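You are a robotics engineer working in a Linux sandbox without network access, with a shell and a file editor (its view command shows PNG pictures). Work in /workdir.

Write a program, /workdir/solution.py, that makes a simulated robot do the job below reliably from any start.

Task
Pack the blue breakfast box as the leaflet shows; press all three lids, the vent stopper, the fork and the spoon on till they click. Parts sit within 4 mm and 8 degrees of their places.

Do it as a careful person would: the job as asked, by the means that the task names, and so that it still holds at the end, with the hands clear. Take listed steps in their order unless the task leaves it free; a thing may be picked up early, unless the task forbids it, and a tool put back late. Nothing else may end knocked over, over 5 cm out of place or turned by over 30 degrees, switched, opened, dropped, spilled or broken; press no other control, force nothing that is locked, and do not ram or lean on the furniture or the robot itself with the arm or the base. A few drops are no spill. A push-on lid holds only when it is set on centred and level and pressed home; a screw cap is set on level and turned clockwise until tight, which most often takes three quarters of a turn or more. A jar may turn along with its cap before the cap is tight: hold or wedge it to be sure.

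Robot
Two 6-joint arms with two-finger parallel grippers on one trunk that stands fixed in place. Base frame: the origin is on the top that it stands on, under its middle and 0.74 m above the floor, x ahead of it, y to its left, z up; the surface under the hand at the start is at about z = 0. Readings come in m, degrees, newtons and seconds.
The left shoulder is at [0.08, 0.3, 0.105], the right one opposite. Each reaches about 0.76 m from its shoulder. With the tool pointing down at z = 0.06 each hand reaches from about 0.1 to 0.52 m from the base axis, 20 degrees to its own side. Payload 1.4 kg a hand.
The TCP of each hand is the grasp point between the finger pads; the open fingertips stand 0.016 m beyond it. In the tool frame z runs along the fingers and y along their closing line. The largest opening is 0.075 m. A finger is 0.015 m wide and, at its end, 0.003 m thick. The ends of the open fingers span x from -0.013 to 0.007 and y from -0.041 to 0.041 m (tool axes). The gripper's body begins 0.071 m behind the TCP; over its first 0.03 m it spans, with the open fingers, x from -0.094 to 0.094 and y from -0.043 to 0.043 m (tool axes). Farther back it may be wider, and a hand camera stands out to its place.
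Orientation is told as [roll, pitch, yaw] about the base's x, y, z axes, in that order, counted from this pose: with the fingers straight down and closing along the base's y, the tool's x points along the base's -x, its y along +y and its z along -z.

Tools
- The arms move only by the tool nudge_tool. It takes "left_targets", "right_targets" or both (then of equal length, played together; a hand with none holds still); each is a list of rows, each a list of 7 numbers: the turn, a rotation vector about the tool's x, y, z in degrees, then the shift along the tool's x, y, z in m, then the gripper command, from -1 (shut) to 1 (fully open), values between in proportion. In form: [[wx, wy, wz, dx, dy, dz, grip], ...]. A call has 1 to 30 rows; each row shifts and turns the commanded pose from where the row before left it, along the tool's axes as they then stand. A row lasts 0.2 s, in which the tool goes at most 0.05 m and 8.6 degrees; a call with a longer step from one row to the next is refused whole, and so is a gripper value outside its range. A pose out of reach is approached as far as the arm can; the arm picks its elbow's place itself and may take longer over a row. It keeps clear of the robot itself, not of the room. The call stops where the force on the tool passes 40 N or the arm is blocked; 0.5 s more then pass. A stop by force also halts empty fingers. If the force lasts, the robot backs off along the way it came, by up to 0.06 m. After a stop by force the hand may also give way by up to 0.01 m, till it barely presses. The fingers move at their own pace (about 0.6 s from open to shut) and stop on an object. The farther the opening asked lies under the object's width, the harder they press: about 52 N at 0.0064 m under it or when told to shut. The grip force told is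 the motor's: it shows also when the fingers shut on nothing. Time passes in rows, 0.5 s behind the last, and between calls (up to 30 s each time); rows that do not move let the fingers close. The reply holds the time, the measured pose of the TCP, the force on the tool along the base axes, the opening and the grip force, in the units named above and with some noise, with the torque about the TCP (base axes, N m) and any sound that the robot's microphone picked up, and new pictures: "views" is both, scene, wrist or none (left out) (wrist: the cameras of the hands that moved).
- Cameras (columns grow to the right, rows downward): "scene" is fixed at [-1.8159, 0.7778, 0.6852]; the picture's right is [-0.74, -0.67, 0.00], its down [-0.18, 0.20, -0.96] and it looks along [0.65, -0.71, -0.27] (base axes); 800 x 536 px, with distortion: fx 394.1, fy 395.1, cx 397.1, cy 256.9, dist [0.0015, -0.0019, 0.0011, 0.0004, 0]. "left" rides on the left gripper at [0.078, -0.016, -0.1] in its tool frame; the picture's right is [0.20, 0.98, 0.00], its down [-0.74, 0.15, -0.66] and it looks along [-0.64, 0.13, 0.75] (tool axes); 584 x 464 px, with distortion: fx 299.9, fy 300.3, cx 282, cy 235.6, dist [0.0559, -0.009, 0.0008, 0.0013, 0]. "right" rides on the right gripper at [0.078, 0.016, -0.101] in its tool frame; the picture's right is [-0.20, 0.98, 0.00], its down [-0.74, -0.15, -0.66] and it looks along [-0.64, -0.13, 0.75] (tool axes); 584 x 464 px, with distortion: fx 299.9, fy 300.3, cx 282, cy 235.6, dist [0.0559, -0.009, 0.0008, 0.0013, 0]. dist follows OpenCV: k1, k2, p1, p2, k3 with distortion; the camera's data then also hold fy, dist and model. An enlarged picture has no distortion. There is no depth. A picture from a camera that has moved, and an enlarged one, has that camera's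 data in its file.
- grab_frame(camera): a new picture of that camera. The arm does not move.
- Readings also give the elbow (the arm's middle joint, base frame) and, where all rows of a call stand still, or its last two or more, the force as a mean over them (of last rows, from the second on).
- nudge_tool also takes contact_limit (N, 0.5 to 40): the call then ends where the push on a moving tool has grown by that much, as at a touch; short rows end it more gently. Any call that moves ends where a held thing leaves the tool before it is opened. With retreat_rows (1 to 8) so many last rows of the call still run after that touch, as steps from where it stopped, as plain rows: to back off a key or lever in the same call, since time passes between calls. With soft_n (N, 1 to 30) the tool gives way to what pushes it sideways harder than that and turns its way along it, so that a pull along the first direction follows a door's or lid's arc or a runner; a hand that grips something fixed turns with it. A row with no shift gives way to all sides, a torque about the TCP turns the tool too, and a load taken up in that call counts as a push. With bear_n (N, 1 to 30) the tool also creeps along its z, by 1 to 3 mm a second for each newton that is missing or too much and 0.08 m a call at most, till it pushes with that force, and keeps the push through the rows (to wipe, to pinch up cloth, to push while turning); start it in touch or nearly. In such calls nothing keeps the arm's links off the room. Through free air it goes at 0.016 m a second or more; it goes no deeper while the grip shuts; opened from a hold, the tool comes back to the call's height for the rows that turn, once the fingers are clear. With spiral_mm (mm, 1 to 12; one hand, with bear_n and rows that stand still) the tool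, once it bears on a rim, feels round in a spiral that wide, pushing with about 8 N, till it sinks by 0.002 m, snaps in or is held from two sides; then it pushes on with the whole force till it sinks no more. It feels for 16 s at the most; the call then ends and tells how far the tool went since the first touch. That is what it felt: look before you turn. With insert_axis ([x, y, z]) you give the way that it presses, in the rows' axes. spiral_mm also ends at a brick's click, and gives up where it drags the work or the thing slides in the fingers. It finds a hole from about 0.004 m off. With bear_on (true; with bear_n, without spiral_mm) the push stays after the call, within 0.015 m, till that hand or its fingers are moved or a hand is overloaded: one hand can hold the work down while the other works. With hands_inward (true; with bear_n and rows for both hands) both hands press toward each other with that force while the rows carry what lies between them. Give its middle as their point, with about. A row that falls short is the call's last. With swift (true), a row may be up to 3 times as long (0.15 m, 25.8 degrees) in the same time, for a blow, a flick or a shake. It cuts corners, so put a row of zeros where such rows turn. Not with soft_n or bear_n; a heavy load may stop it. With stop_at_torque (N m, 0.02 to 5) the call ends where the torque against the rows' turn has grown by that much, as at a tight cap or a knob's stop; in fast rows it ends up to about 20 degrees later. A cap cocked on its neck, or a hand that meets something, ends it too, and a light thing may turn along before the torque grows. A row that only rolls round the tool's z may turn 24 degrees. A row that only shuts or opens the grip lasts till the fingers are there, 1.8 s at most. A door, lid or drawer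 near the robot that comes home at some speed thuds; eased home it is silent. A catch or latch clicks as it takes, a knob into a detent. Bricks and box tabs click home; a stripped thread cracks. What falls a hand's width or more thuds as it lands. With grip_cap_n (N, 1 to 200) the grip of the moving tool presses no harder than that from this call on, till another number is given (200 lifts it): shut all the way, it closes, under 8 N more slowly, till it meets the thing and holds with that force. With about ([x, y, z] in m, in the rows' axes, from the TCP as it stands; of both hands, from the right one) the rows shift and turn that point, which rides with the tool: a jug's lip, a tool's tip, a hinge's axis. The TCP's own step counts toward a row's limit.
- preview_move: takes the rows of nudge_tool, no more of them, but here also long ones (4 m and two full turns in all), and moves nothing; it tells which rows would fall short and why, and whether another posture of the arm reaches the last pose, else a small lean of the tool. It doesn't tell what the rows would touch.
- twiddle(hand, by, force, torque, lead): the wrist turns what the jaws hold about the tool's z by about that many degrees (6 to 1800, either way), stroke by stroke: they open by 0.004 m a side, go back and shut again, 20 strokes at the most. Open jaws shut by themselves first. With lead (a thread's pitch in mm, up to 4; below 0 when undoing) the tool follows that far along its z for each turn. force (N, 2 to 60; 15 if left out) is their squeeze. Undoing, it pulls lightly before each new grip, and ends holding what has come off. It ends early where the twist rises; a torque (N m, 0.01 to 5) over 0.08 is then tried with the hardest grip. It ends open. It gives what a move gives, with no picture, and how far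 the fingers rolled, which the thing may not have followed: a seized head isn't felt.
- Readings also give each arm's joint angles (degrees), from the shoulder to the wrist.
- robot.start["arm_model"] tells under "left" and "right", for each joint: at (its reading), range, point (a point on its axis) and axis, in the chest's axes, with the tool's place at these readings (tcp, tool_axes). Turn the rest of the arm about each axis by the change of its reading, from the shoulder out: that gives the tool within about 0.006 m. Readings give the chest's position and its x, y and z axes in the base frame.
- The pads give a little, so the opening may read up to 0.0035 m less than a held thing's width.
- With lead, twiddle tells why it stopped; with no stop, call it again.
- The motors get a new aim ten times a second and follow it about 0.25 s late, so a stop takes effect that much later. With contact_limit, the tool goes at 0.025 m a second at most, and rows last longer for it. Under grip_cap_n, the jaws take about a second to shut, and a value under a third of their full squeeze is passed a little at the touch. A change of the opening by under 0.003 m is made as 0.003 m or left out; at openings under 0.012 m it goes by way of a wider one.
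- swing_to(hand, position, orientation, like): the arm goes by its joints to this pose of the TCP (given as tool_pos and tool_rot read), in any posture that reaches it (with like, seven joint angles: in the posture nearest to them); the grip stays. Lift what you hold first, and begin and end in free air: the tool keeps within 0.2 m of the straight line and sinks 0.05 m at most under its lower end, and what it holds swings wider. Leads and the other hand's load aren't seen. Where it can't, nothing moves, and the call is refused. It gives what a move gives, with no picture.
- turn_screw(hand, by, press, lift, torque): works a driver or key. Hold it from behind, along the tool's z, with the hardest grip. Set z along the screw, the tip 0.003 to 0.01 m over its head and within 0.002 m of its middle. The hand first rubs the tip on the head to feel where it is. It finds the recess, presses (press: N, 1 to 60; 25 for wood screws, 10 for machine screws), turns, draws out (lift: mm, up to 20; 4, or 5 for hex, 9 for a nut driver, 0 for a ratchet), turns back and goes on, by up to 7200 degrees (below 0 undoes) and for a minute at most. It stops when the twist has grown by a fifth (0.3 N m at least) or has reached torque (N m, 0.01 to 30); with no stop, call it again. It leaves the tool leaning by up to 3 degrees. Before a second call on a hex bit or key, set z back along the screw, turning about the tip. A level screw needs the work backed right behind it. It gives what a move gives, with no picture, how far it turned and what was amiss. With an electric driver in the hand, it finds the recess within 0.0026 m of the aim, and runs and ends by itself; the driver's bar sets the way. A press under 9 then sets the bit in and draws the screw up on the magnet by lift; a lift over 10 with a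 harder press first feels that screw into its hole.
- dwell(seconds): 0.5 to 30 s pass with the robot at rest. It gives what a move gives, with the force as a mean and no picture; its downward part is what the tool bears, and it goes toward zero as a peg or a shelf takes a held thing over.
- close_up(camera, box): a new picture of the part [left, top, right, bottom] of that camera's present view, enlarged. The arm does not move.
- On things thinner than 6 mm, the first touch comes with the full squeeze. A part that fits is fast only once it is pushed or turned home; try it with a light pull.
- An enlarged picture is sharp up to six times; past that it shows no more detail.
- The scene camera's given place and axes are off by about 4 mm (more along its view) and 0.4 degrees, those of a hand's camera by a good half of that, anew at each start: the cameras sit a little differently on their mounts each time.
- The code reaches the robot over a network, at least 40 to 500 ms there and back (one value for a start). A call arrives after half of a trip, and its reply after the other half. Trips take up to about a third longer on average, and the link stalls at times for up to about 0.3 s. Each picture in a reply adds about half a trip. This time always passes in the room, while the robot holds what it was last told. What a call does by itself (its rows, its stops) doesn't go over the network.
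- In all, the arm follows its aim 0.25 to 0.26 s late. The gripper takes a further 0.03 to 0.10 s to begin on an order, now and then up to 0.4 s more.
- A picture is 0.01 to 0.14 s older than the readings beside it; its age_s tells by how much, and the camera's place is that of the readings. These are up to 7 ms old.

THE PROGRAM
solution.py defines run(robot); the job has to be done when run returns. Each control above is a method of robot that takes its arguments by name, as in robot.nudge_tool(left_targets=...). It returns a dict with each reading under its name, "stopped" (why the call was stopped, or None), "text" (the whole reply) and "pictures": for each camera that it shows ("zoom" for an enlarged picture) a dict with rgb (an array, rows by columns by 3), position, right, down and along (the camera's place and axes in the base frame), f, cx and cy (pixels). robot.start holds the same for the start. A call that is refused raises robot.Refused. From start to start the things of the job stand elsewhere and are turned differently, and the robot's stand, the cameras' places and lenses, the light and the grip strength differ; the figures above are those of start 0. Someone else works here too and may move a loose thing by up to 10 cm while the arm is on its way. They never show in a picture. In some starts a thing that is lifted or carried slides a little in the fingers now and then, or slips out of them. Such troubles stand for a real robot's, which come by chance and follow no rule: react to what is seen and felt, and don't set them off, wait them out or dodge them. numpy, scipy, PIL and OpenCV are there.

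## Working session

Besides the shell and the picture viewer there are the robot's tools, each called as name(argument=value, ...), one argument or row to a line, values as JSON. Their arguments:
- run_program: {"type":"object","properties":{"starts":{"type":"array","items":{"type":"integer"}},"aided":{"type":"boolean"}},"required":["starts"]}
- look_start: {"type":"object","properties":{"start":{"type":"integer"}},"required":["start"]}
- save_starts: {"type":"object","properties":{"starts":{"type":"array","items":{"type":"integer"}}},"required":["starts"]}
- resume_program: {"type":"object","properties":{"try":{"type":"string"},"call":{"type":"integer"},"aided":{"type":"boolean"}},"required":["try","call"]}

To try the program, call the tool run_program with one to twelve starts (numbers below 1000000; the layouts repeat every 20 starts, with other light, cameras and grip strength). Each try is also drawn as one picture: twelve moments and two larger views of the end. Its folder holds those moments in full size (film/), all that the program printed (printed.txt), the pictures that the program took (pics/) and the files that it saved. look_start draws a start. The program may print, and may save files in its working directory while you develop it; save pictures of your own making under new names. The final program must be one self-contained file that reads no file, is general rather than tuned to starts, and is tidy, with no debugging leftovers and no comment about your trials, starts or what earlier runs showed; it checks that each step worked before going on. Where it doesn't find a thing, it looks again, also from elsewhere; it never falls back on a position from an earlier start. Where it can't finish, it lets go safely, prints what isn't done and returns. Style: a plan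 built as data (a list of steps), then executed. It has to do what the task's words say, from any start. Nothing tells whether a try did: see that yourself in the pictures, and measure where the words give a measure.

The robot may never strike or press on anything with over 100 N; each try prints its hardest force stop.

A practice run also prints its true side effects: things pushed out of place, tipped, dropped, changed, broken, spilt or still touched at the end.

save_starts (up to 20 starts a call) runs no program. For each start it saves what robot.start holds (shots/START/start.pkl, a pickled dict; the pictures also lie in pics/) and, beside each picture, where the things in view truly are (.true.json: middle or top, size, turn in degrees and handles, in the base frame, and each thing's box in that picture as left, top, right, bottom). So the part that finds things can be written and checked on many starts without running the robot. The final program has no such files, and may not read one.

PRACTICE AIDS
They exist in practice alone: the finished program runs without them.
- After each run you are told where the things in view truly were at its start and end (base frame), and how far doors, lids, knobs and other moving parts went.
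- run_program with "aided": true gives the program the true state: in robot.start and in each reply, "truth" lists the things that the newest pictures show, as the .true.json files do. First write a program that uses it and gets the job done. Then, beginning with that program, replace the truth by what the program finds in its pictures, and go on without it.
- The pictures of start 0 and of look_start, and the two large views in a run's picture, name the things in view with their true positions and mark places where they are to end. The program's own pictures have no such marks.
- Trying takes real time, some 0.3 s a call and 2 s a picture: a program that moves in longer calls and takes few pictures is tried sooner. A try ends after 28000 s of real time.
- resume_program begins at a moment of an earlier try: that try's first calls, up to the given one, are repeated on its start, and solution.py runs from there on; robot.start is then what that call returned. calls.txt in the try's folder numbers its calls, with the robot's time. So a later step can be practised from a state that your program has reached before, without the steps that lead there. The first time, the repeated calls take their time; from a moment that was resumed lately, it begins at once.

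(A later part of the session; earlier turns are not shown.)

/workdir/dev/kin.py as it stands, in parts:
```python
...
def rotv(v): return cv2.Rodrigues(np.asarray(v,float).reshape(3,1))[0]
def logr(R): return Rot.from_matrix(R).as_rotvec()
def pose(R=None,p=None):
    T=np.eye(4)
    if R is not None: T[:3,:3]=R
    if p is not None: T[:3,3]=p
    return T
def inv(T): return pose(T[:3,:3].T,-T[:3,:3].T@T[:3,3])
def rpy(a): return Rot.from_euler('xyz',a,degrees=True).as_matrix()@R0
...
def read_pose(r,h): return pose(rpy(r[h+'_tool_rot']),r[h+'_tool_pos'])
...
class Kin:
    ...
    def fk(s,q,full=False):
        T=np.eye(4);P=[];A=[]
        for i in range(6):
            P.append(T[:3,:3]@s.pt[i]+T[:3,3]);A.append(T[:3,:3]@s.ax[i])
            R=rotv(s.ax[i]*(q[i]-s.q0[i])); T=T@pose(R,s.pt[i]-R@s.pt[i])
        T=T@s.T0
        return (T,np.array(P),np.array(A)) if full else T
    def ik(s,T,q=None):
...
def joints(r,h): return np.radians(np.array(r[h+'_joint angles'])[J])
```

```bash
cd /workdir && cat $(ls -d runs/* | tail -1)/printed.txt | cut -c1-400
```

```text
/workdir/runs/004_start7 True 2 ['Refused', 'start']
zero 0.8 d [ 0.  -0.1  0. ] [0. 0. 0.] F [0.7, -0.5, 0.5] [-0.01, 0.0, -0.01] [0.2, 24.9, 0.0, 72.3, 82.9, 89.9, 0.4] None
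zero 1.6 d [ 0.  -0.1  0. ] [0. 0. 0.] F [-1.1, -0.2, 0.8] [0.01, 0.05, 0.02] [0.2, 24.9, 0.0, 72.3, 82.9, 89.9, 0.4] None
zero 2.5 d [ 0.  -0.1  0. ] [0. 0. 0.] F [0.9, -0.7, 0.3] [0.01, -0.03, 0.01] [0.2, 24.9, 0.0, 72.3, 82.9, 89.9, 0.4] None
t: 2.5
left_tool_pos: [0.3973, 0.2983, 0.1327]
left_tool_rot: [-0.1, 0.2, 0.2]
left_ft_force: [0.9, -0.7, 0.3]
left_mean force: [-0.09, -0.21, 0.22]
left_torque: [0.01, -0.03, 0.01]
left_width: 0.0749
left_gripper_force: 0.0
left_joint angles: [0.2, 24.9, 0.0, 72.3, 82.9, 89.9, 0.4]
left_elbow: [0.191, 0.299, 0.3438]
right_tool_pos: [0.3972, -0.2981, 0.131]
right_tool_rot: [0.1, 0.2, -0.2]
right_ft_force: [0.2, 0.2, 1.1]
right_mean force: [0.21, 0.25, -0.29]
right_torque: [0.03, 0.01, 0.02]
right_width: 0.0749
right_gripper_force: 0.1
right_joint angles: [0.2, 24.8, 0.0, 72.9, 82.4, 89.9, 0.4]
right_elbow: [0.1908, -0.3, 0.345]
left joints allow a turn about the tool's z of: [120.0, -120.0]
chest position: [-0.0, 0.0001, 0.105]
chest axes: [[1.0, 0.0, 0.0], [0.0, 1.0, 0.0], [0.0, 0.0, 1.0]]
head pan, tilt: [14.7, 58.1]
dict_keys(['stopped', 'text', 't', 'left_tool_pos', 'left_tool_rot', 'left_ft_force', 'left_mean force', 'left_torque', 'left_width', 'left_gripper_force', 'left_joint angles', 'left_elbow', 'right_tool_pos', 'right_tool_rot', 'right_ft_force', 'right_mean force', 'right_torque', 'right_width', 'right_gripper_force', 'right_joint angles', 'right_elbow', "left joints allow a turn about the tool's z
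ax0 1 3.3 d [ 0.8 -0.4  0.3] [0. 0. 0.] F [3.0, 0.0, 1.5] [0.03, 0.0, -0.01] [0.3, 24.8, 0.0, 72.6, 82.8, 89.9, 0.4] None
ax0 1 4.1 d [ 1.3 -0.6 -0.3] [-0.   0.   0.1] F [2.7, -0.5, 1.2] [0.02, -0.05, 0.03] [0.3, 24.6, 0.0, 72.7, 82.8, 89.9, 0.4] None
ax0 1 4.9 d [ 3.1  0.1 -0.1] [ 0.   0.1 -0. ] F [4.3, 0.0, 0.9] [0.0, 0.03, 0.02] [0.2, 24.3, 0.0, 73.3, 82.7, 89.9, 0.4] None
ax0 1 5.8 d [ 3.4 -0.1  0.7] [-0.   0.2 -0. ] F [3.4, 0.6, 1.2] [0.0, -0.01, -0.02] [0.2, 24.3, 0.0, 73.5, 82.6, 89.9, 0.4] None
ax0 1 6.8 d [ 4.5 -0.4  0.1] [ 0.   0.1 -0. ] F [3.1, 0.2, 0.6] [0.01, 0.02, -0.04] [0.3, 24.0, 0.0, 73.8, 82.5, 89.9, 0.4] None
ax0 1 7.6 d [5.1 0.3 0.5] [ 0.   0.1 -0. ] F [4.8, -0.5, 1.5] [0.03, 0.04, 0.03] [0.1, 23.8, 0.0, 74.1, 82.4, 89.9, 0.4] None
ax0 -1 8.5 d [ 5.2 -0.1  0.9] [ 0.   0.1 -0. ] F [2.1, -0.3, 0.5] [0.0, 0.0, 0.02] [0.2, 23.8, 0.0, 74.2, 82.3, 89.9, 0.4] None
ax0 -1 9.3 d [ 4.  -0.4  0.1] [-0.  -0.1  0.1] F [-0.1, -0.1, 0.7] [0.01, 0.01, 0.04] [0.3, 23.9, 0.0, 73.9, 82.4, 89.9, 0.4] None
ax0 -1 10.1 d [ 3.1 -0.2  0.1] [-0.  -0.1  0. ] F [-3.1, -0.1, -2.7] [0.01, -0.02, 0.03] [0.2, 24.1, 0.0, 73.5, 82.5, 89.9, 0.4] None
ax0 -1 10.9 d [1.9 0.  0.1] [-0.  -0.1  0. ] F [-3.5, 0.0, -1.7] [0.01, -0.01, 0.0] [0.2, 24.4, 0.0, 73.2, 82.5, 89.9, 0.4] None
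ax0 -1 11.8 d [ 0.7  0.3 -0.1] [-0.  -0.2  0. ] F [-3.1, -0.4, -0.9] [0.02, -0.03, 0.02] [0.2, 24.6, 0.0, 72.7, 82.6, 89.9, 0.4] None
ax0 -1 12.6 d [-0.8  0.2 -0.1] [-0.  -0.2  0. ] F [-3.1, 0.2, -0.4] [-0.02, -0.04, 0.02] [0.2, 24.9, 0.0, 72.2, 82.8, 89.9, 0.4] None
ax0 -1 13.4 d [-1.2  0.1 -0.3] [-0.  -0.2  0. ] F [-3.0, 0.2, -1.2] [0.0, -0.05, -0.02] [0.2, 25.1, 0.0, 72.0, 82.9, 89.9, 0.4] None
ax0 -1 14.2 d [-2.5 -0.  -0.7] [-0.  -0.2  0. ] F [-2.9, -0.6, -2.2] [-0.04, -0.02, 0.03] [0.2, 25.4, 0.0, 71.4, 83.1, 89.9, 0.4] None
ax0 -1 15.1 d [-3.4  0.2  0.3] [-0.  -0.1  0. ] F [-2.9, -1.6, -0.6] [0.01, 0.02, 0.03] [0.1, 25.7, 0.0, 71.2, 83.1, 89.9, 0.4] None
ax0 -1 15.9 d [-4.6  0.3 -0.1] [-0.  -0.2  0. ] F [1.8, -0.5, 1.1] [-0.01, 0.0, -0.03] [0.2, 26.0, 0.0, 70.8, 83.2, 89.9, 0.4] None
ax0 -1 16.7 d [-4.7  0.3 -0. ] [-0.  -0.2  0. ] F [-2.1, 0.8, -1.0] [-0.01, -0.01, 0.01] [0.2, 26.0, 0.0, 70.8, 83.3, 89.9, 0.4] None
ax0 -1 17.5 d [-6.1 -0.  -0.1] [-0.  -0.2  0. ] F [-3.1, -0.7, -1.0] [-0.01, -0.03, 0.05] [0.2, 26.3, 0.0, 70.3, 83.4, 89.9, 0.4] None
ax0 1 18.6 d [-6.1 -0.  -0.1] [-0.  -0.2  0. ] F [-2.2, 0.1, -1.0] [-0.03, 0.0, 0.0] [0.2, 26.3, 0.0, 70.3, 83.4, 89.9, 0.4] None
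ax0 1 19.4 d [-4.4 -0.3  0.5] [0. 0. 0.] F [3.3, -0.8, 1.2] [0.02, 0.03, 0.03] [0.2, 26.1, 0.0, 70.7, 83.4, 89.9, 0.4] None
ax0 1 20.2 d [-3.8  0.3 -0.1] [0. 0. 0.] F [2.8, 0.5, 1.3] [0.01, -0.03, 0.04] [0.1, 25.9, 0.0, 70.9, 83.3, 89.9, 0.4] None
ax0 1 21.0 d [-1.9  0.3  0.5] [ 0.   0.1 -0. ] F [4.1, -0.4, 0.7] [0.01, 0.02, 0.01] [0.1, 25.6, 0.0, 71.5, 83.2, 89.9, 0.4] None
ax0 1 21.8 d [-0.5 -0.1  0.7] [ 0.   0.1 -0. ] F [3.8, -0.1, 0.8] [0.01, 0.02, 0.04] [0.2, 25.3, 0.0, 72.1, 83.0, 89.9, 0.4] None
ax0 1 22.7 d [-0.5 -0.1  0.3] [ 0.   0.1 -0. ] F [1.4, 0.3, 0.3] [0.02, 0.01, 0.0] [0.2, 25.2, 0.0, 72.1, 83.0, 89.9, 0.4] None
ax1 1 23.5 d [-0.3  1.3  0.4] [ 0.  -0.  -0.1] F [2.6, -0.6, 1.1] [-0.02, 0.05, 0.02] [0.0, 25.1, 0.0, 72.2, 82.9, 89.9, 0.3] None
ax1 1 24.3 d [-0.3  1.7  0.3] [ 0.  -0.  -0.1] F [1.7, -1.4, 0.3] [0.0, -0.02, 0.0] [-0.1, 25.1, 0.0, 72.2, 83.0, 89.9, 0.2] None
ax1 1 25.1 d [-0.3  1.7  0.3] [ 0.  -0.  -0.1] F [1.9, -1.6, 0.3] [0.0, 0.0, -0.01] [-0.1, 25.1, 0.0, 72.2, 83.0, 89.9, 0.2] None
ax1 1 25.9 d [-0.1  3.8  0.4] [ 0.  -0.  -0.1] F [1.4, -0.7, 0.9] [-0.01, -0.01, 0.0] [-0.4, 25.0, 0.0, 72.2, 83.0, 89.9, 0.0] None
ax1 1 26.8 d [0.3 4.7 0.7] [-0.1  0.1 -0.1] F [4.7, 0.3, 1.3] [-0.02, 0.05, 0.06] [-0.5, 25.0, 0.0, 72.4, 82.9, 90.0, -0.2] None
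ax1 1 27.6 d [0.6 5.4 0.7] [-0.1  0.1 -0.2] F [5.0, -1.1, 1.0] [0.02, 0.02, 0.05] [-0.6, 24.9, 0.0, 72.5, 82.8, 90.0, -0.3] None
ax1 -1 28.4 d [0.2 4.5 0.1] [-0.1  0.   0. ] F [0.0, 0.1, -1.8] [-0.04, -0.01, 0.04] [-0.5, 24.9, 0.0, 72.4, 82.9, 90.0, -0.2] None
ax1 -1 29.2 d [-0.   3.8  0.4] [-0.   0.   0.1] F [0.4, 0.2, 0.2] [0.0, 0.04, -0.01] [-0.3, 25.0, 0.0, 72.4, 82.9, 90.0, -0.2] None
ax1 -1 30.1 d [-0.   3.1  0.3] [-0.   0.   0.1] F [-1.4, -0.5, -0.3] [0.01, 0.01, 0.0] [-0.2, 25.0, 0.0, 72.4, 82.9, 89.9, -0.2] None
ax1 -1 30.9 d [0.9 2.  0.5] [-0.   0.1  0.1] F [3.1, 0.3, 1.3] [-0.02, 0.03, -0.02] [-0.1, 24.8, 0.0, 72.7, 82.8, 89.9, 0.0] None
ax1 -1 31.7 d [0.9 1.4 0.5] [-0.   0.1  0.2] F [1.5, 0.3, 0.1] [-0.02, 0.02, -0.04] [0.0, 24.8, 0.0, 72.7, 82.8, 89.9, 0.1] None
ax1 -1 32.5 d [1.  0.7 0.5] [-0.   0.1  0.2] F [1.4, 0.7, 1.0] [-0.02, 0.04, -0.03] [0.1, 24.8, 0.0, 72.7, 82.8, 89.9, 0.1] None
ax1 -1 33.3 d [ 0.4 -0.8  0.3] [-0.   0.   0.2] F [-1.5, 0.0, 0.2] [-0.02, 0.08, -0.04] [0.3, 24.9, 0.0, 72.5, 82.8, 89.9, 0.4] None
ax1 -1 34.2 d [ 0.2 -2.1  0. ] [-0.  -0.1  0.2] F [-2.5, 0.0, -0.5] [0.01, -0.03, 0.01] [0.5, 24.9, 0.0, 72.4, 82.9, 89.9, 0.6] None
ax1 -1 35.0 d [ 0.  -2.5 -0.3] [-0.  -0.1  0.2] F [-2.4, -0.2, -0.3] [0.0, -0.01, 0.0] [0.6, 24.9, 0.0, 72.4, 82.9, 89.9, 0.6] None
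ax1 -1 35.8 d [-0.5 -4.  -0.1] [-0.  -0.2  0.2] F [-0.1, 1.4, 0.4] [0.03, 0.01, 0.02] [0.8, 24.9, 0.0, 72.3, 82.8, 89.9, 0.8] None
ax1 -1 36.6 d [-0.9 -4.5 -0.3] [-0.  -0.2  0.2] F [-2.3, 0.4, -0.6] [-0.02, -0.02, -0.04] [0.9, 25.0, 0.0, 72.1, 82.9, 89.9, 0.9] None
ax1 -1 37.7 d [-1.  -6.   0.2] [-0.  -0.1  0.2] F [5.4, 0.2, 1.4] [-0.01, 0.04, -0.02] [1.1, 25.1, 0.0, 72.1, 82.9, 89.9, 1.1] None
ax1 1 38.5 d [-1.5 -4.8  0.2] [-0.  -0.1  0. ] F [-2.5, 0.4, 0.2] [-0.01, -0.04, -0.02] [0.9, 25.2, 0.0, 72.0, 82.9, 89.9, 1.1] None
ax1 1 39.3 d [-1.5 -4.9  0.1] [-0.  -0.1  0. ] F [-1.3, 0.2, -1.3] [0.01, 0.01, 0.02] [0.9, 25.2, 0.0, 72.0, 82.9, 89.9, 1.1] None
ax1 1 40.1 d [-0.3 -3.9  0.4] [ 0.  -0.  -0.1] F [2.5, -0.3, 1.2] [0.01, 0.01, -0.01] [0.8, 25.1, 0.0, 72.2, 82.9, 89.9, 1.1] None
ax1 1 41.0 d [ 0.3 -2.1  0.6] [ 0.   0.1 -0.2] F [2.9, 0.1, 1.0] [-0.01, -0.03, 0.02] [0.5, 25.0, 0.0, 72.4, 82.9, 89.9, 0.9] None
ax1 1 41.8 d [-0.7 -1.1 -0.3] [ 0.  -0.1 -0.2] F [-1.4, 0.4, -1.4] [0.04, -0.04, 0.04] [0.4, 25.1, 0.0, 72.1, 83.0, 89.9, 0.7] None
ax1 1 42.6 d [-0.7 -0.7 -0.4] [ 0.  -0.1 -0.1] F [0.2, -0.4, -0.6] [0.01, 0.02, 0.01] [0.3, 25.0, 0.0, 72.1, 83.0, 89.9, 0.6] None
ax2 1 43.5 d [ 0.5 -0.7  0.9] [ 0.  -0.  -0.1] F [4.6, 0.6, 1.8] [0.01, 0.01, 0.01] [0.3, 24.9, 0.0, 72.7, 82.7, 89.9, 0.5] None
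ax2 1 44.3 d [-0.3 -0.4  1.4] [ 0.  -0.1 -0.1] F [1.2, -0.1, 1.2] [-0.02, 0.02, 0.04] [0.2, 25.0, 0.0, 72.6, 82.5, 89.9, 0.5] None
ax2 1 45.1 d [ 0.1 -0.5  2.5] [ 0.  -0.  -0.1] F [2.9, -0.5, 1.0] [0.02, 0.06, 0.03] [0.3, 24.9, 0.0, 72.9, 82.4, 89.9, 0.5] None
ax2 1 45.9 d [ 0.6 -0.7  4. ] [ 0.   0.1 -0. ] F [4.3, 0.5, 2.0] [0.04, 0.01, -0.02] [0.3, 24.9, 0.0, 73.4, 82.0, 89.9, 0.5] None
ax2 1 46.8 d [ 1.2 -0.5  5.6] [-0.   0.2 -0. ] F [3.1, -0.3, 0.7] [-0.01, 0.0, 0.03] [0.3, 24.7, 0.0, 73.9, 81.7, 89.9, 0.5] None
ax2 1 47.6 d [ 1.2 -0.3  5.7] [ 0.   0.2 -0.1] F [-0.4, -0.3, -0.4] [0.04, 0.01, 0.04] [0.3, 24.8, 0.0, 73.9, 81.7, 89.9, 0.5] None
ax2 -1 48.5 d [ 1.2 -0.3  5.7] [ 0.   0.2 -0.1] F [0.1, 0.0, 0.1] [0.03, 0.03, 0.02] [0.3, 24.8, 0.0, 73.9, 81.7, 89.9, 0.5] None
ax2 -1 49.3 d [ 0.4 -0.2  4.6] [ 0.  -0.  -0.1] F [-1.0, 0.1, -1.8] [-0.02, -0.01, 0.01] [0.2, 24.8, 0.0, 73.7, 81.8, 89.9, 0.5] None
ax2 -1 50.1 d [-0.3 -0.4  3.2] [ 0.  -0.1 -0.1] F [1.7, -1.5, 0.1] [-0.02, -0.03, 0.01] [0.2, 24.8, 0.0, 73.2, 82.0, 89.9, 0.5] None
ax2 -1 50.9 d [-0.7 -0.5  2. ] [ 0.  -0.1 -0.1] F [-3.7, -0.5, -2.5] [0.0, -0.04, 0.03] [0.3, 24.9, 0.0, 72.9, 82.3, 89.9, 0.5] None
ax2 -1 51.8 d [-0.7 -0.5  0.9] [ 0.  -0.2 -0.1] F [-2.3, -0.1, -1.8] [0.01, -0.02, 0.02] [0.3, 24.9, 0.0, 72.5, 82.6, 89.9, 0.5] None
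ax2 -1 52.6 d [-0.3 -0.   0.3] [ 0.  -0.1 -0.1] F [-0.9, -0.8, -1.5] [-0.01, -0.03, 0.0] [0.2, 24.9, 0.0, 72.5, 82.8, 89.9, 0.5] None
ax2 -1 53.4 d [-0.6 -0.2 -0.7] [ 0.  -0.2 -0.1] F [-2.5, -0.2, -0.9] [0.01, 0.01, 0.01] [0.2, 24.9, 0.0, 72.2, 82.9, 89.9, 0.5] None
ax2 -1 54.3 d [-0.9 -0.4 -2. ] [ 0.  -0.2 -0.1] F [-3.4, 0.8, -0.7] [0.03, 0.0, 0.01] [0.2, 25.0, 0.0, 71.7, 83.2, 89.9, 0.5] None
ax2 -1 55.1 d [-0.2 -0.2 -2.6] [ 0.  -0.1 -0.1] F [-2.3, 0.7, -1.2] [0.0, -0.04, 0.0] [0.2, 25.0, 0.0, 71.7, 83.5, 89.9, 0.5] None
ax2 -1 55.9 d [-0.4 -0.  -3.2] [-0.  -0.1  0. ] F [-4.0, 0.0, -2.0] [-0.03, -0.07, -0.03] [0.2, 25.1, 0.0, 71.4, 83.6, 89.9, 0.5] None
ax2 -1 56.7 d [-0.3  0.4 -4.3] [ 0.  -0.1 -0.1] F [-2.2, -0.8, -2.4] [0.01, 0.02, 0.0] [0.1, 25.1, 0.0, 71.2, 83.8, 89.9, 0.4] None
ax2 -1 57.7 d [-0.5 -0.1 -5.9] [-0.  -0.2  0. ] F [-4.4, -1.6, -2.8] [0.01, -0.01, -0.02] [0.2, 25.1, 0.0, 70.7, 84.2, 89.9, 0.4] None
ax2 1 58.5 d [ 0.2 -0.3 -5.1] [0. 0. 0.] F [1.9, -0.8, 1.1] [-0.01, 0.05, 0.0] [0.2, 25.0, 0.0, 71.0, 84.1, 89.9, 0.4] None
ax2 1 59.4 d [ 0.7 -0.1 -4.2] [ 0.   0.1 -0. ] F [1.4, 0.6, 1.2] [-0.01, -0.01, 0.0] [0.2, 25.0, 0.0, 71.3, 84.0, 89.9, 0.4] None
ax2 1 60.2 d [ 0.6  0.1 -3. ] [ 0.   0.1 -0. ] F [0.1, 0.0, -0.3] [0.01, 0.02, 0.04] [0.2, 25.0, 0.0, 71.5, 83.7, 89.9, 0.4] None
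ax2 1 61.0 d [ 0.2  0.3 -2.6] [0. 0. 0.] F [0.7, 0.5, 0.5] [0.0, 0.02, 0.01] [0.2, 25.0, 0.0, 71.6, 83.6, 89.9, 0.4] None
ax2 1 61.9 d [ 0.6  0.4 -0.7] [ 0.   0.1 -0. ] F [3.1, -0.8, 1.3] [-0.02, 0.05, 0.02] [0.2, 25.0, 0.0, 72.2, 83.1, 89.9, 0.4] None
ax2 1 62.7 d [ 0.6  0.4 -0.7] [ 0.   0.1 -0. ] F [2.9, 0.6, 0.8] [0.0, 0.01, 0.03] [0.2, 25.0, 0.0, 72.2, 83.1, 89.9, 0.4] None
rot0 1 63.5 d [-0.   0.6 -0.5] [ 0.8 -0.  -0.1] F [1.7, -0.3, 1.5] [0.0, 0.0, 0.02] [-0.3, 25.0, 0.0, 72.2, 83.0, 89.1, 0.1] None
rot0 1 64.3 d [ 0.1 -0.2  0. ] [ 1.6 -0.1 -0.3] F [3.0, -0.7, 1.4] [-0.01, -0.01, 0.04] [-0.5, 24.9, 0.0, 72.4, 82.8, 88.3, 0.0] None
rot0 1 65.2 d [ 0.1  0.5 -0.5] [ 2.9 -0.  -0.1] F [5.5, 0.1, 1.5] [0.02, -0.05, 0.05] [-1.2, 25.0, 0.0, 72.2, 83.0, 87.0, -0.9] None
rot0 -1 66.1 d [-0.1 -0.  -0.4] [ 1.9 -0.1  0.1] F [-6.4, 0.0, -2.5] [-0.09, -0.04, -0.06] [-0.7, 25.0, 0.0, 72.2, 82.9, 88.0, -0.6] None
rot0 -1 66.9 d [-0.4 -0.6 -0.1] [1.1 0.  0.3] F [5.8, 0.6, 1.8] [-0.02, -0.07, -0.05] [-0.2, 25.0, 0.0, 72.2, 83.0, 88.8, -0.3] None
rot0 -1 67.7 d [-0.3 -0.1  0.2] [ 0.2 -0.2  0. ] F [2.9, 0.1, 0.5] [0.01, 0.03, -0.02] [0.1, 24.8, 0.0, 72.6, 82.6, 89.7, 0.3] None
rot0 -1 68.5 d [-0.2  0.3 -0.9] [-0.9 -0.1  0.2] F [-0.7, -0.5, 1.7] [-0.01, 0.08, -0.08] [0.5, 25.0, 0.0, 72.1, 83.0, 90.8, 0.5] None
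rot0 -1 69.4 d [-0.2 -0.  -1.2] [-1.7  0.1 -0.1] F [-1.8, -0.7, -0.4] [0.01, 0.01, 0.02] [0.9, 25.2, 0.0, 71.8, 83.3, 91.6, 1.2] None
rot0 -1 70.2 d [ 0.9 -0.7  0.1] [-2.7 -0.1  0.1] F [1.2, 0.3, 0.0] [0.01, -0.03, -0.05] [1.4, 24.7, 0.0, 72.7, 82.7, 92.6, 1.6] None
rot0 1 71.0 d [-0.1  0.2 -0.6] [-2.2 -0.3  0.1] F [0.0, 0.4, 0.1] [0.01, 0.04, -0.02] [1.1, 24.8, 0.0, 72.4, 82.8, 92.1, 1.3] None
rot0 1 71.8 d [0.7 0.6 0.3] [-1.   0.1 -0.2] F [2.8, -0.9, 1.4] [0.02, 0.02, 0.04] [0.5, 24.9, 0.0, 72.4, 83.0, 90.9, 0.9] None
rot0 1 72.7 d [0.7 0.1 0.6] [-0.2  0.  -0.3] F [2.9, -0.7, 1.1] [0.01, 0.0, -0.01] [0.2, 24.8, 0.0, 72.6, 82.8, 90.1, 0.7] None
rot1 1 73.5 d [0.6 0.3 0.5] [-0.1  0.9 -0. ] F [-4.1, -0.4, -1.5] [0.04, -0.01, 0.01] [0.2, 25.8, 0.0, 71.4, 84.0, 90.0, 0.4] None
rot1 1 74.3 d [ 0.1  0.5 -0. ] [-0.   1.7 -0. ] F [-3.1, -0.9, -2.3] [-0.01, -0.02, 0.01] [0.1, 26.8, 0.0, 70.0, 85.1, 89.9, 0.4] None
rot1 1 75.2 d [ 0.3 -0.4 -0.2] [-0.1  2.8 -0. ] F [-6.4, 0.4, -2.2] [0.07, -0.01, 0.06] [0.3, 27.8, 0.0, 68.7, 86.5, 90.0, 0.4] None
rot1 -1 76.0 d [ 0.4 -0.3  0.1] [ 0.1  2.  -0. ] F [7.4, -0.6, 1.7] [0.05, 0.03, 0.06] [0.2, 27.0, 0.0, 69.8, 85.4, 89.8, 0.4] None
rot1 -1 76.8 d [ 0.8 -0.3  0.6] [-0.2  1.3  0.1] F [3.1, -0.3, 1.4] [0.0, 0.02, -0.03] [0.3, 26.1, 0.0, 71.1, 84.3, 90.1, 0.4] None
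rot1 -1 77.7 d [ 1.   0.1 -0.3] [-0.1  0.   0. ] F [6.0, 0.6, 3.1] [0.0, 0.05, -0.05] [0.2, 24.8, 0.0, 72.5, 82.9, 90.0, 0.4] None
rot1 -1 78.5 d [ 0.4 -0.6  0.6] [-0.2 -0.7  0.1] F [3.0, 1.0, 1.4] [0.0, -0.02, 0.0] [0.3, 24.1, 0.0, 73.5, 81.8, 90.1, 0.4] None
rot1 -1 79.3 d [ 0.2 -0.5  0.1] [ 0.  -1.7  0.1] F [6.2, 0.1, 2.4] [0.0, 0.05, -0.04] [0.2, 23.1, 0.0, 74.6, 80.7, 89.9, 0.3] None
rot1 -1 80.1 d [-0.1 -0.7  0.8] [ 0.1 -2.9  0.1] F [4.9, -0.5, 2.3] [0.07, 0.07, 0.04] [0.2, 22.1, 0.0, 76.2, 79.1, 89.8, 0.3] None
rot1 1 80.9 d [-0.5 -0.9  0.7] [-0.3 -2.1  0.1] F [-4.4, 0.3, -4.1] [-0.06, -0.04, -0.07] [0.4, 22.9, 0.0, 75.0, 80.1, 90.2, 0.5] None
rot1 1 81.8 d [-0.7 -0.5 -0. ] [-0.1 -1.3  0. ] F [-2.9, 0.0, -2.0] [0.04, -0.01, -0.01] [0.3, 23.9, 0.0, 73.7, 81.4, 90.0, 0.5] None
rot1 1 82.6 d [-0.2 -0.3 -0.2] [ 0.  -0.4 -0.1] F [-4.2, -0.2, -0.7] [0.01, -0.02, 0.01] [0.2, 24.6, 0.0, 72.7, 82.4, 89.9, 0.5] None
rot2 1 83.4 d [-0.2 -0.2 -0.2] [-0.  -0.2  0.7] F [1.5, -0.8, 0.1] [0.02, 0.04, 0.03] [0.3, 24.9, 0.0, 72.3, 82.8, 89.9, -0.2] None
rot2 1 84.2 d [ 0.3 -0.4  0.2] [-0.  -0.1  1.7] F [-1.8, 0.0, -0.5] [0.0, -0.02, 0.01] [0.5, 24.8, 0.0, 72.5, 82.8, 89.9, -1.1] None
rot2 1 85.0 d [ 0.3 -0.2  0.2] [-0.  -0.1  2.7] F [-0.8, 0.2, 0.4] [0.03, 0.0, 0.06] [0.5, 24.8, 0.0, 72.5, 82.7, 89.9, -1.9] None
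rot2 -1 85.9 d [0.3 0.  0.2] [-0.  -0.1  2.2] F [-0.1, 1.2, 0.7] [0.0, 0.0, 0.0] [0.4, 24.8, 0.0, 72.5, 82.7, 89.9, -1.6] None
rot2 -1 86.7 d [ 0.1 -0.4  0.1] [-0.  -0.2  1.2] F [-2.2, 0.1, -1.5] [-0.02, 0.02, -0.05] [0.4, 24.8, 0.0, 72.5, 82.8, 89.9, -0.6] None
rot2 -1 87.5 d [-0.1 -0.5  0.7] [-0.  -0.1  0.4] F [-2.8, 0.2, -2.3] [0.02, -0.03, -0.02] [0.3, 24.8, 0.0, 72.6, 82.6, 89.9, 0.1] None
rot2 -1 88.4 d [-0.2 -0.5  0.6] [ 0.  -0.2 -0.6] F [0.2, 0.0, 0.4] [-0.02, 0.01, -0.03] [0.1, 24.8, 0.0, 72.6, 82.6, 89.9, 0.9] None
rot2 -1 89.2 d [-0.2 -0.5  0.6] [ 0.  -0.2 -1.8] F [0.1, -0.4, 0.1] [0.01, -0.04, -0.01] [0.0, 24.8, 0.0, 72.6, 82.6, 89.9, 2.0] None
rot2 -1 90.0 d [-0.3 -0.7  0.6] [ 0.  -0.2 -2.7] F [-0.2, 0.0, -0.6] [-0.01, 0.01, -0.05] [-0.1, 24.8, 0.0, 72.6, 82.6, 89.9, 2.8] None
rot2 1 90.8 d [-0.2 -0.5  0.6] [ 0.  -0.2 -2.1] F [1.6, -0.8, 1.2] [0.02, 0.04, 0.04] [0.0, 24.8, 0.0, 72.7, 82.6, 89.9, 2.3] None
rot2 1 91.7 d [ 1.1 -0.8  0.6] [ 0.  -0.1 -1.3] F [2.4, 0.0, 1.1] [0.0, 0.01, -0.01] [0.1, 24.7, 0.0, 72.9, 82.5, 89.9, 1.6] None
rot2 1 92.5 d [ 0.6 -0.8  0.1] [ 0.  -0.1 -0.3] F [2.2, -0.8, 1.1] [0.01, 0.04, 0.02] [0.2, 24.8, 0.0, 72.6, 82.7, 89.9, 0.8] None
big0 1 93.5 d [40.6 -1.9  1.2] [0. 0. 0.] F [4.3, 0.1, 2.4] [-0.01, 0.03, 0.01] [0.6, 15.3, 0.0, 85.8, 79.2, 89.9, 0.8] None
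zero 94.4 d [40.7 -1.9  1.3] [ 0.   0.1 -0. ] F [2.9, 0.3, 1.1] [-0.05, 0.02, -0.01] [0.6, 15.3, 0.0, 85.8, 79.2, 89.9, 0.8] None
zero5 96.1 d [40.7 -1.9  1.3] [ 0.   0.1 -0. ] F [2.5, 0.2, 0.2] [-0.03, -0.03, -0.03] [0.6, 15.3, 0.0, 85.8, 79.2, 89.9, 0.8] None
big0 -1 97.1 d [ 1.6 -1.4  0.7] [ 0.  -0.  -0.2] F [-6.5, -0.9, -2.9] [0.0, -0.03, 0.04] [0.4, 24.5, 0.0, 73.1, 82.5, 89.9, 0.8] None
zero 97.9 d [ 0.9 -1.4  0.1] [ 0.  -0.2 -0.2] F [-3.1, -0.5, -0.4] [-0.02, -0.02, 0.03] [0.4, 24.5, 0.0, 73.0, 82.5, 89.9, 0.8] None
zero5 99.5 d [ 0.9 -1.4  0.1] [ 0.  -0.2 -0.2] F [-3.1, 0.0, -0.6] [-0.01, -0.02, -0.01] [0.4, 24.6, 0.0, 72.9, 82.5, 89.9, 0.8] None
big1 1 100.5 d [ 0.2 37.8 -0.3] [-0.1 -0.3 -0.3] F [2.9, 0.6, 1.7] [0.0, 0.0, 0.03] [-5.5, 25.1, 0.0, 72.1, 82.8, 90.0, -5.0] None
zero 101.4 d [ 0.2 37.9 -0.1] [-0.1 -0.3 -0.3] F [-0.3, -0.4, 0.5] [0.01, -0.01, 0.01] [-5.5, 25.1, 0.0, 72.1, 82.8, 90.0, -5.0] None
zero5 103.0 d [ 0.2 37.9 -0.1] [-0.1 -0.2 -0.3] F [0.4, 0.1, -0.8] [0.0, -0.01, 0.0] [-5.5, 25.1, 0.0, 72.1, 82.8, 90.0, -5.0] None
big1 -1 104.0 d [-0.3 -1.1 -0.2] [-0.  -0.1  0.1] F [-3.3, 0.3, -3.2] [0.02, -0.04, -0.03] [0.4, 25.0, 0.0, 72.2, 82.9, 89.9, 0.5] None
zero 104.8 d [-0.4 -1.  -0.4] [-0.  -0.1  0.1] F [-0.8, -0.3, -1.1] [0.01, -0.02, -0.03] [0.4, 25.0, 0.0, 72.2, 82.9, 89.9, 0.5] None
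zero5 106.5 d [-0.5 -1.  -0.4] [-0.  -0.1  0.1] F [-0.9, 0.0, -1.2] [0.0, -0.01, -0.01] [0.4, 25.0, 0.0, 72.2, 82.9, 89.9, 0.5] None
big2 1 107.5 d [ 0.7  0.1 38.4] [0. 0. 0.] F [4.4, -0.1, 1.4] [-0.02, 0.03, 0.04] [0.2, 24.5, 0.0, 81.8, 74.0, 89.9, 0.4] None
zero 108.3 d [ 0.8 -0.  38.6] [ 0.   0.1 -0. ] F [2.7, 0.5, 0.9] [0.0, 0.02, -0.01] [0.2, 24.5, 0.0, 81.8, 74.0, 89.9, 0.4] None
zero5 110.0 d [ 0.9 -0.  38.6] [ 0.   0.1 -0. ] F [3.4, -0.8, 1.7] [0.04, 0.01, -0.02] [0.2, 24.5, 0.0, 81.8, 74.0, 89.9, 0.4] None
big2 -1 111.0 d [-0.4 -0.8 -0.6] [-0.  -0.2  0. ] F [-3.5, 0.2, -1.6] [0.02, -0.05, -0.01] [0.3, 24.9, 0.0, 72.2, 82.9, 89.9, 0.5] None
zero 111.9 d [-0.8 -0.8 -0.9] [-0.  -0.3  0. ] F [-2.6, 0.6, -0.5] [0.03, 0.01, -0.02] [0.3, 24.9, 0.0, 72.1, 82.9, 89.9, 0.5] None
zero5 113.5 d [-0.8 -0.8 -0.9] [-0.  -0.3  0. ] F [-1.7, -0.5, -1.7] [0.02, -0.02, -0.01] [0.3, 24.9, 0.0, 72.1, 82.9, 89.9, 0.5] None
{'stopped': None, 'text': 'left hand would fall short: row 1 (row 1: joint 4 at its end (1 is at the shoulder); short by 0.161 m and 0.0 degrees; no clear posture reaches the last pose from here; it does with the tool turned by [0.0, -30.0, 0.0] degrees about the base axes)', 'left hand would fall short': 'row 1 (row 1: joint 4 at its end (1 is at the shoulder); short by 0.161 m and 0.0 degrees; n
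```

```bash
cd /workdir/dev && cat > mot.py <<'E'
from kin import *
import pickle
class Bot:
    def __init__(s,robot):
        s.r=robot; s.last=robot.start; s.kin={h:Kin(robot.start,h) for h in('left','right')}
        s.cmd={h:read_pose(robot.start,h) for h in s.kin}; s.grip={h:1.0 for h in s.kin}; s.log=[]
        s.mount={}
        for h in s.kin:
            p=robot.start['pictures'][h]; U,_,V=np.linalg.svd(np.c_[p['right'],p['down'],p['along']])
            s.mount[h]=inv(s.cmd[h])@pose(U@V,p['position'])
    def T(s,h): return read_pose(s.last,h)
    def rows(s,h,poses,**k):
        rows=[];C=s.cmd[h]
        for P in poses:
            D=inv(C)@P; w=np.degrees(logr(D[:3,:3]))
            n=max(1,int(np.ceil(max(np.linalg.norm(w)/8,np.linalg.norm(D[:3,3])/0.045))))
            prev=np.eye(4)
            for i in range(1,n+1):
                cur=pose(rotv(np.radians(w)*i/n),D[:3,3]*i/n); d=inv(prev)@cur; prev=cur
                rows.append([*np.degrees(logr(d[:3,:3])),*d[:3,3],s.grip[h]])
            C=P
        rows=[[float(x) for x in r] for r in rows]
        for i in range(0,len(rows),30):
            s.last=s.r.nudge_tool(**{h+'_targets':rows[i:i+30]},**k)
            if s.last['stopped']:
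                print('stopped',s.last['stopped']); s.cmd[h]=s.T(h); return False
        s.cmd[h]=C
        return True
    def go(s,h,T):
        k=s.kin[h]; q0=joints(s.last,h); q,ok=k.ik(T,q0)
        if not ok: q,ok=k.ik(T)
        if not ok: print('no ik',h,T[:3,3]); return False
        n=int(np.abs(q-q0).max()/0.08)+1
        P=[k.fk(q0+(q-q0)*i/n) for i in range(1,n+1)]; P[-1]=T
        return s.rows(h,P+[T])
    def snap(s,h,tag,box=None):
        r=s.r.grab_frame(camera=h) if box is None else s.r.close_up(camera=h,box=[int(x) for x in box])
        p=r['pictures'][h if box is None else 'zoom']
        s.log.append(dict(tag=tag,h=h,pic=p,read={k:v for k,v in s.last.items() if k not in('pictures','text')},truth=r.get('truth')))
        return p
    def save(s):
        pickle.dump(dict(log=s.log,start=s.r.start),open('log.pkl','wb'))
    def aim(s,h,target,R,dist):
        "tool pose with orientation R whose camera sees target at pixel (282,130) from dist"
        M=s.mount[h]; d=np.array([0,-0.35,1.]);d/=np.linalg.norm(d)
        pc=M@np.r_[d*dist,1]
        return pose(R,np.array(target)-R@pc[:3])
E
cd .. && cat > solution.py <<'E'
import sys; sys.path.insert(0,'/workdir/dev')
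from mot import *
def run(robot):
    b=Bot(robot)
    tr={t['name']:t for t in robot.start['truth']}
    c=np.array(tr['blue breakfast box']['centre'])
    rng=np.random.default_rng(0)
    for h,sg in (('left',1),('right',-1)):
        home=b.T(h); k=b.kin[h]
        cand=[]
        while len(cand)<16:
            R=rotv([0,0,np.radians(rng.uniform(-170,170))])@rpy([rng.uniform(-20,20),rng.uniform(-15,35),0])
            T=b.aim(h,c,R,rng.uniform(0.25,0.36))
            q,ok=k.ik(T)
            if ok and T[2,3]>0.13 and T[0,3]<0.42 and sg*T[1,3]>-0.08 and T[0,3]>0.15 and (q>k.lim[:,0]+0.05).all() and (q<k.lim[:,1]-0.05).all() and q[2]>0.4: cand.append((q,T))
        cand.sort(key=lambda x:x[0][5])
        for q,T in cand:
            b.go(h,T); b.snap(h,'box')
            print(h,np.round(np.degrees(q)),np.round((inv(T)@b.T(h))[:3,3]*1000,1))
        b.go(h,home)
    b.save()
E
```

```text
(no output)
```

run_program(
  starts=[7,12],
  aided=true,
)

```text
start 7: the program ran to its end; ended at 90 s after 66 calls; force stops 0; side effects: none; picture: runs/005_start7/film.png
truly, at the start (base frame, m): blue breakfast box middle [0.305, 0.029, 0.028], turned -91.0 degrees; long divider middle [0.404, 0.228, 0.033], turned -90.0 degrees; short divider middle [0.259, 0.23, 0.033], turned 0.0 degrees; green dip pot middle [0.436, 0.117, 0.018], turned 69.0 degrees; red dip pot middle [0.234, 0.395, 0.028], turned -90.0 degrees; toasted sandwich middle [0.404, 0.295, 0.026], turned -135.0 degrees; toasted sandwich middle [0.344, 0.469, 0.026], turned -10.0 degrees; green pot lid middle [0.314, 0.31, 0.015], turned -90.0 degrees; red pot lid middle [0.039, 0.113, 0.005], turned -37.0 degrees; box lid middle [0.404, -0.225, 0.026], turned -90.0 degrees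; orange vent stopper middle [0.165, -0.153, 0.009], turned 146.0 degrees; orange fork middle [0.234, -0.209, 0.023], turned -90.0 degrees; orange spoon middle [0.294, -0.208, 0.023], turned -90.0 degrees; grey packing board middle [0.344, 0.335, 0.013], turned -90.0 degrees; black packing board middle [0.344, -0.255, 0.009], turned -90.0 degrees; napkin middle [0.326, -0.52, 0.024], its own corners [[0.333, -0.535, 0.001], [0.389, -0.601, 0.005], [0.402, -0.529, 0.031], [0.207, -0.433, 0.003]], 23% lying open
truly, at the end (base frame, m): blue breakfast box middle [0.305, 0.029, 0.028], turned -91.0 degrees; long divider middle [0.404, 0.228, 0.033], turned -90.0 degrees; short divider middle [0.259, 0.23, 0.033], turned 0.0 degrees; green dip pot middle [0.436, 0.117, 0.018], turned 69.0 degrees; red dip pot middle [0.234, 0.395, 0.028], turned -90.0 degrees; toasted sandwich middle [0.404, 0.295, 0.026], turned -135.0 degrees; toasted sandwich middle [0.344, 0.469, 0.026], turned -10.0 degrees; green pot lid middle [0.314, 0.31, 0.015], turned -90.0 degrees; red pot lid middle [0.039, 0.113, 0.005], turned -37.0 degrees; box lid middle [0.404, -0.225, 0.026], turned -90.0 degrees; orange vent stopper middle [0.165, -0.153, 0.009], turned 146.0 degrees; orange fork middle [0.234, -0.209, 0.023], turned -90.0 degrees; orange spoon middle [0.294, -0.208, 0.023], turned -90.0 degrees; grey packing board middle [0.344, 0.335, 0.013], turned -90.0 degrees; black packing board middle [0.344, -0.255, 0.009], turned -90.0 degrees; napkin middle [0.326, -0.52, 0.024], its own corners [[0.333, -0.535, 0.001], [0.389, -0.601, 0.005], [0.402, -0.529, 0.031], [0.207, -0.433, 0.003]], 23% lying open
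left [  67.   -3.   92.   79.  109. -102.] [-1.2  0.8  1. ]
left [ 53.  -1.  94.  74.  93. -95.] [ 0.4  0.1 -0.6]
left [ 65.   2.  99.  68. 105. -94.] [ 0.5 -0.7 -0.9]
left [ 82.  -9. 108.  71. 124. -92.] [-1.4 -0.4 -0.7]
left [ 85. -13. 104.  79. 125. -87.] [-0.9  1.1  1.1]
left [ 75.   8.  93.  76. 117. -70.] [0.6 0.3 0.7]
left [ 56.  -3. 104.  60.  95. -45.] [ 0.4 -0.2  0.3]
left [38.  5. 81. 83. 79.  6.] [-0.1 -0.5  0.8]
left [40. -7. 88. 81. 81. 44.] [ 0.4 -0.   0.7]
left [34.  6. 93. 70. 78. 60.] [0.2 0.9 0.2]
left [56. -1. 83. 82. 97. 71.] [ 0.5 -1.   0.6]
left [ 13.  -3. 100.  76.  55.  85.] [-0.9  1.2  1. ]
left [48. -4. 91. 76. 91. 85.] [0.4 0.1 0.6]
left [26.  8. 84. 82. 69. 88.] [-0.7  0.2  0.7]
left [ 55.  10.  87.  77. 104. 100.] [ 0.2  1.  -0.3]
left [ 32. -21. 114.  61.  75. 114.] [-0.5  0.8 -0.4]
right [  46.    6.   94.   65.   74. -103.] [ 0.8  0.2 -0. ]
right [ 76.  -1. 100.  66. 115. -91.] [-1.3 -0.6  0.5]
right [ 53.   8.  76.  82.  89. -87.] [0.2 1.  0.6]
right [ 68.  23.  69.  82. 105. -56.] [-0.9 -0.1 -0.6]
right [ 56.  15.  76.  77.  89. -56.] [ 1.4 -0.1  0.5]
right [ 53.   7.  78.  79.  88. -48.] [-0.3 -0.2  0.1]
right [ 70.  18.  71.  84. 108. -36.] [-1.2 -1.1  0.5]
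right [ 45.  27.  63.  83.  77. -17.] [ 0.7 -0.4 -0.3]
right [50. 15. 70. 82. 85. -3.] [-0.9 -0.3  0. ]
right [39. 14. 73. 81. 73. -0.] [-0.1  0.3 -0. ]
right [58.  3. 83. 74. 95. 57.] [0.2 0.  0.4]
right [45.  9. 73. 82. 81. 62.] [-1.4 -0.5 -0.1]
right [41. 11. 87. 69. 79. 89.] [-0.1 -0.2  0.3]
right [38. 16. 78. 77. 75. 90.] [ 0.5 -0.  -0.1]
right [31. 17. 75. 82. 66. 99.] [0.5 0.1 0.3]
right [ 25.  17.  83.  78.  58. 102.] [ 0.7 -0.2 -0.3]

start 12: the program ran to its end; ended at 96 s after 66 calls; force stops 0; side effects: none; picture: runs/005_start12/film.png
truly, at the start (base frame, m): blue breakfast box middle [0.346, 0.05, 0.028], turned -88.0 degrees; long divider middle [0.404, 0.228, 0.033], turned -90.0 degrees; green dip pot middle [0.217, 0.309, 0.028], turned -3.0 degrees; red dip pot middle [0.234, 0.395, 0.028], turned -90.0 degrees; toasted sandwich middle [0.349, 0.49, 0.025], turned 141.0 degrees; toasted sandwich middle [0.483, 0.318, 0.026], turned 20.0 degrees; green pot lid middle [0.314, 0.31, 0.015], turned -90.0 degrees; red pot lid middle [0.015, 0.131, 0.005], turned 134.0 degrees; box lid middle [0.391, -0.204, 0.026], turned -90.0 degrees; orange vent stopper middle [0.331, -0.343, 0.019], turned -141.0 degrees; orange fork middle [0.22, -0.189, 0.023], turned -90.0 degrees; orange spoon middle [0.28, -0.188, 0.023], turned -90.0 degrees; grey packing board middle [0.344, 0.335, 0.013], turned -90.0 degrees; black packing board middle [0.331, -0.235, 0.009], turned -90.0 degrees; napkin middle [0.326, -0.52, 0.024], its own corners [[0.333, -0.535, 0.001], [0.389, -0.601, 0.005], [0.402, -0.529, 0.031], [0.207, -0.433, 0.003]], 23% lying open; leaflet middle [0.613, 0.026, 0.133], turned -92.0 degrees
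truly, at the end (base frame, m): blue breakfast box middle [0.346, 0.05, 0.028], turned -88.0 degrees; long divider middle [0.404, 0.228, 0.033], turned -90.0 degrees; short divider middle [0.259, 0.23, 0.033], turned 0.0 degrees; green dip pot middle [0.217, 0.309, 0.028], turned -3.0 degrees; red dip pot middle [0.234, 0.395, 0.028], turned -90.0 degrees; toasted sandwich middle [0.349, 0.49, 0.025], turned 141.0 degrees; toasted sandwich middle [0.483, 0.318, 0.026], turned 20.0 degrees; green pot lid middle [0.314, 0.31, 0.015], turned -90.0 degrees; red pot lid middle [0.015, 0.131, 0.005], turned 134.0 degrees; box lid middle [0.391, -0.204, 0.026], turned -90.0 degrees; orange vent stopper middle [0.331, -0.343, 0.019], turned -141.0 degrees; orange fork middle [0.22, -0.189, 0.023], turned -90.0 degrees; orange spoon middle [0.28, -0.188, 0.023], turned -90.0 degrees; grey packing board middle [0.344, 0.335, 0.013], turned -90.0 degrees; black packing board middle [0.331, -0.235, 0.009], turned -90.0 degrees; napkin middle [0.326, -0.52, 0.024], its own corners [[0.333, -0.535, 0.001], [0.389, -0.601, 0.005], [0.402, -0.529, 0.031], [0.207, -0.433, 0.003]], 23% lying open
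left [  57.   -4.   93.   76.  107. -112.] [-0.9  0.3  0.5]
left [  72.  -14.  112.   65.  122. -104.] [-0.7  0.3  0.5]
left [  44.    1.   92.   74.   91. -104.] [ 1.4 -0.4  0. ]
left [  56.    2.  100.   66.  104. -103.] [-0.1 -0.9 -0.3]
left [  74.  -18.  108.   72.  122. -101.] [-0.1 -0.1  0.4]
left [ 67.   5.  97.  71. 117. -79.] [ 0.5 -0.3 -0. ]
left [ 47.  -1. 102.  59.  92. -53.] [-0.1 -0.  -0.1]
left [ 57.  16.  73.  84. 108.  29.] [-0.4 -0.1  0.4]
left [31. -1. 82. 82. 78. 35.] [0.1 1.3 0.5]
left [27. 12. 85. 73. 76. 53.] [0.3 0.6 0.6]
left [46.  2. 81. 82. 95. 62.] [ 0.3 -0.1  1.1]
left [39.  0. 87. 76. 89. 76.] [-0.2 -0.2 -0. ]
left [ 7.  7. 90. 80. 55. 78.] [-0.3 -0.3  0. ]
left [ 47.  12.  84.  75. 103.  91.] [ 1.   0.1 -0. ]
left [ 22. -14. 109.  62.  71. 104.] [-0.6  0.4  0.9]
left [ 27.   8.  89.  75.  78. 114.] [ 0.2  0.3 -0.2]
right [  43.   17.   81.   68.   73. -106.] [0.6 1.6 0.5]
right [ 70.   5.  92.  63. 113. -98.] [-0.3  0.3  0.4]
right [ 69.   7.  96.  58. 112. -98.] [ 0.4  0.5 -1.5]
right [ 52.   6.  75.  79.  91. -71.] [ 1.3 -0.   1.3]
right [ 52.  27.  60.  81.  89. -59.] [ 0.5 -1.7 -0.3]
right [ 50.  18.  65.  82.  87. -51.] [ 0.  -1.3  0.6]
right [ 63.  19.  64.  83. 105.  -5.] [0.6 0.1 0.6]
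right [54. 11. 74. 75. 94. 53.] [-0.6 -1.1  1.2]
right [42. 18. 66. 80. 79. 61.] [-1.3 -1.2 -0.3]
right [40. 21. 74. 72. 79. 87.] [ 0.2 -0.7 -0.2]
right [37. 27. 63. 81. 75. 89.] [-0.5  0.6  0.5]
right [34. 11. 86. 65. 70. 94.] [-1.2  0.   1.1]
right [28.  8. 94. 60. 62. 96.] [-1.3  0.3 -0. ]
right [ 40.  29.  61.  83.  79. 101.] [ 0.2 -0.3  0.1]
right [ 25.  28.  68.  82.  58. 103.] [-1.4  0.2  0.4]
right [ 40.   9.  92.  59.  79. 105.] [-0.4 -0.6  0.6]
```

```bash
cd /workdir; ls -la --time-style=full-iso runs/005*/ runs/006*/ | grep -v '^d'; cat > dev/sheet.py <<'E'
import sys,pickle,cv2,numpy as np
def sheet(ims,out,cols=4,w=400):
    o=[]
    for i,im in enumerate(ims):
        im=cv2.resize(im,(w,int(w*464/584)),interpolation=cv2.INTER_AREA).copy(); cv2.putText(im,str(i),(4,18),0,0.6,(255,255,0),2); o.append(im)
    while len(o)%cols: o.append(o[0]*0)
    cv2.imwrite(out,np.vstack([np.hstack(o[i:i+cols]) for i in range(0,len(o),cols)])[:,:,::-1])
if __name__=='__main__':
    L=pickle.load(open(sys.argv[1]+'/log.pkl','rb'))['log']
    a,b=int(sys.argv[2]),int(sys.argv[3])
    sheet([l['pic']['rgb'] for l in L[a:b]],'/workdir/v/a.png',*map(int,sys.argv[4:]))
E
python3 dev/sheet.py runs/005_start7 0 32 6 270
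```

```text
runs/005_start12/:
total 29664
-rw-r--r-- 1 agent agent     1373 1970-01-01 00:00:00.000000000 +0000 calls.txt
-rw-r--r-- 1 agent agent  1207173 1970-01-01 00:00:00.000000000 +0000 film.png
-rw-r--r-- 1 agent agent 29138616 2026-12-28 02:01:36.530674143 +0000 log.pkl
-rw-r--r-- 1 agent agent     1702 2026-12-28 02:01:33.026673995 +0000 printed.txt
-rw-r--r-- 1 agent agent      936 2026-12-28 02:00:11.475218583 +0000 solution.py

runs/005_start7/:
total 30040
-rw-r--r-- 1 agent agent     1371 1970-01-01 00:00:00.000000000 +0000 calls.txt
-rw-r--r-- 1 agent agent  1588931 1970-01-01 00:00:00.000000000 +0000 film.png
-rw-r--r-- 1 agent agent 29140061 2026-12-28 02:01:32.358673967 +0000 log.pkl
-rw-r--r-- 1 agent agent     1660 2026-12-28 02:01:28.698673813 +0000 printed.txt
-rw-r--r-- 1 agent agent      936 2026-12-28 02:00:10.492931660 +0000 solution.pyls: cannot access 'runs/006*/': No such file or directory
```

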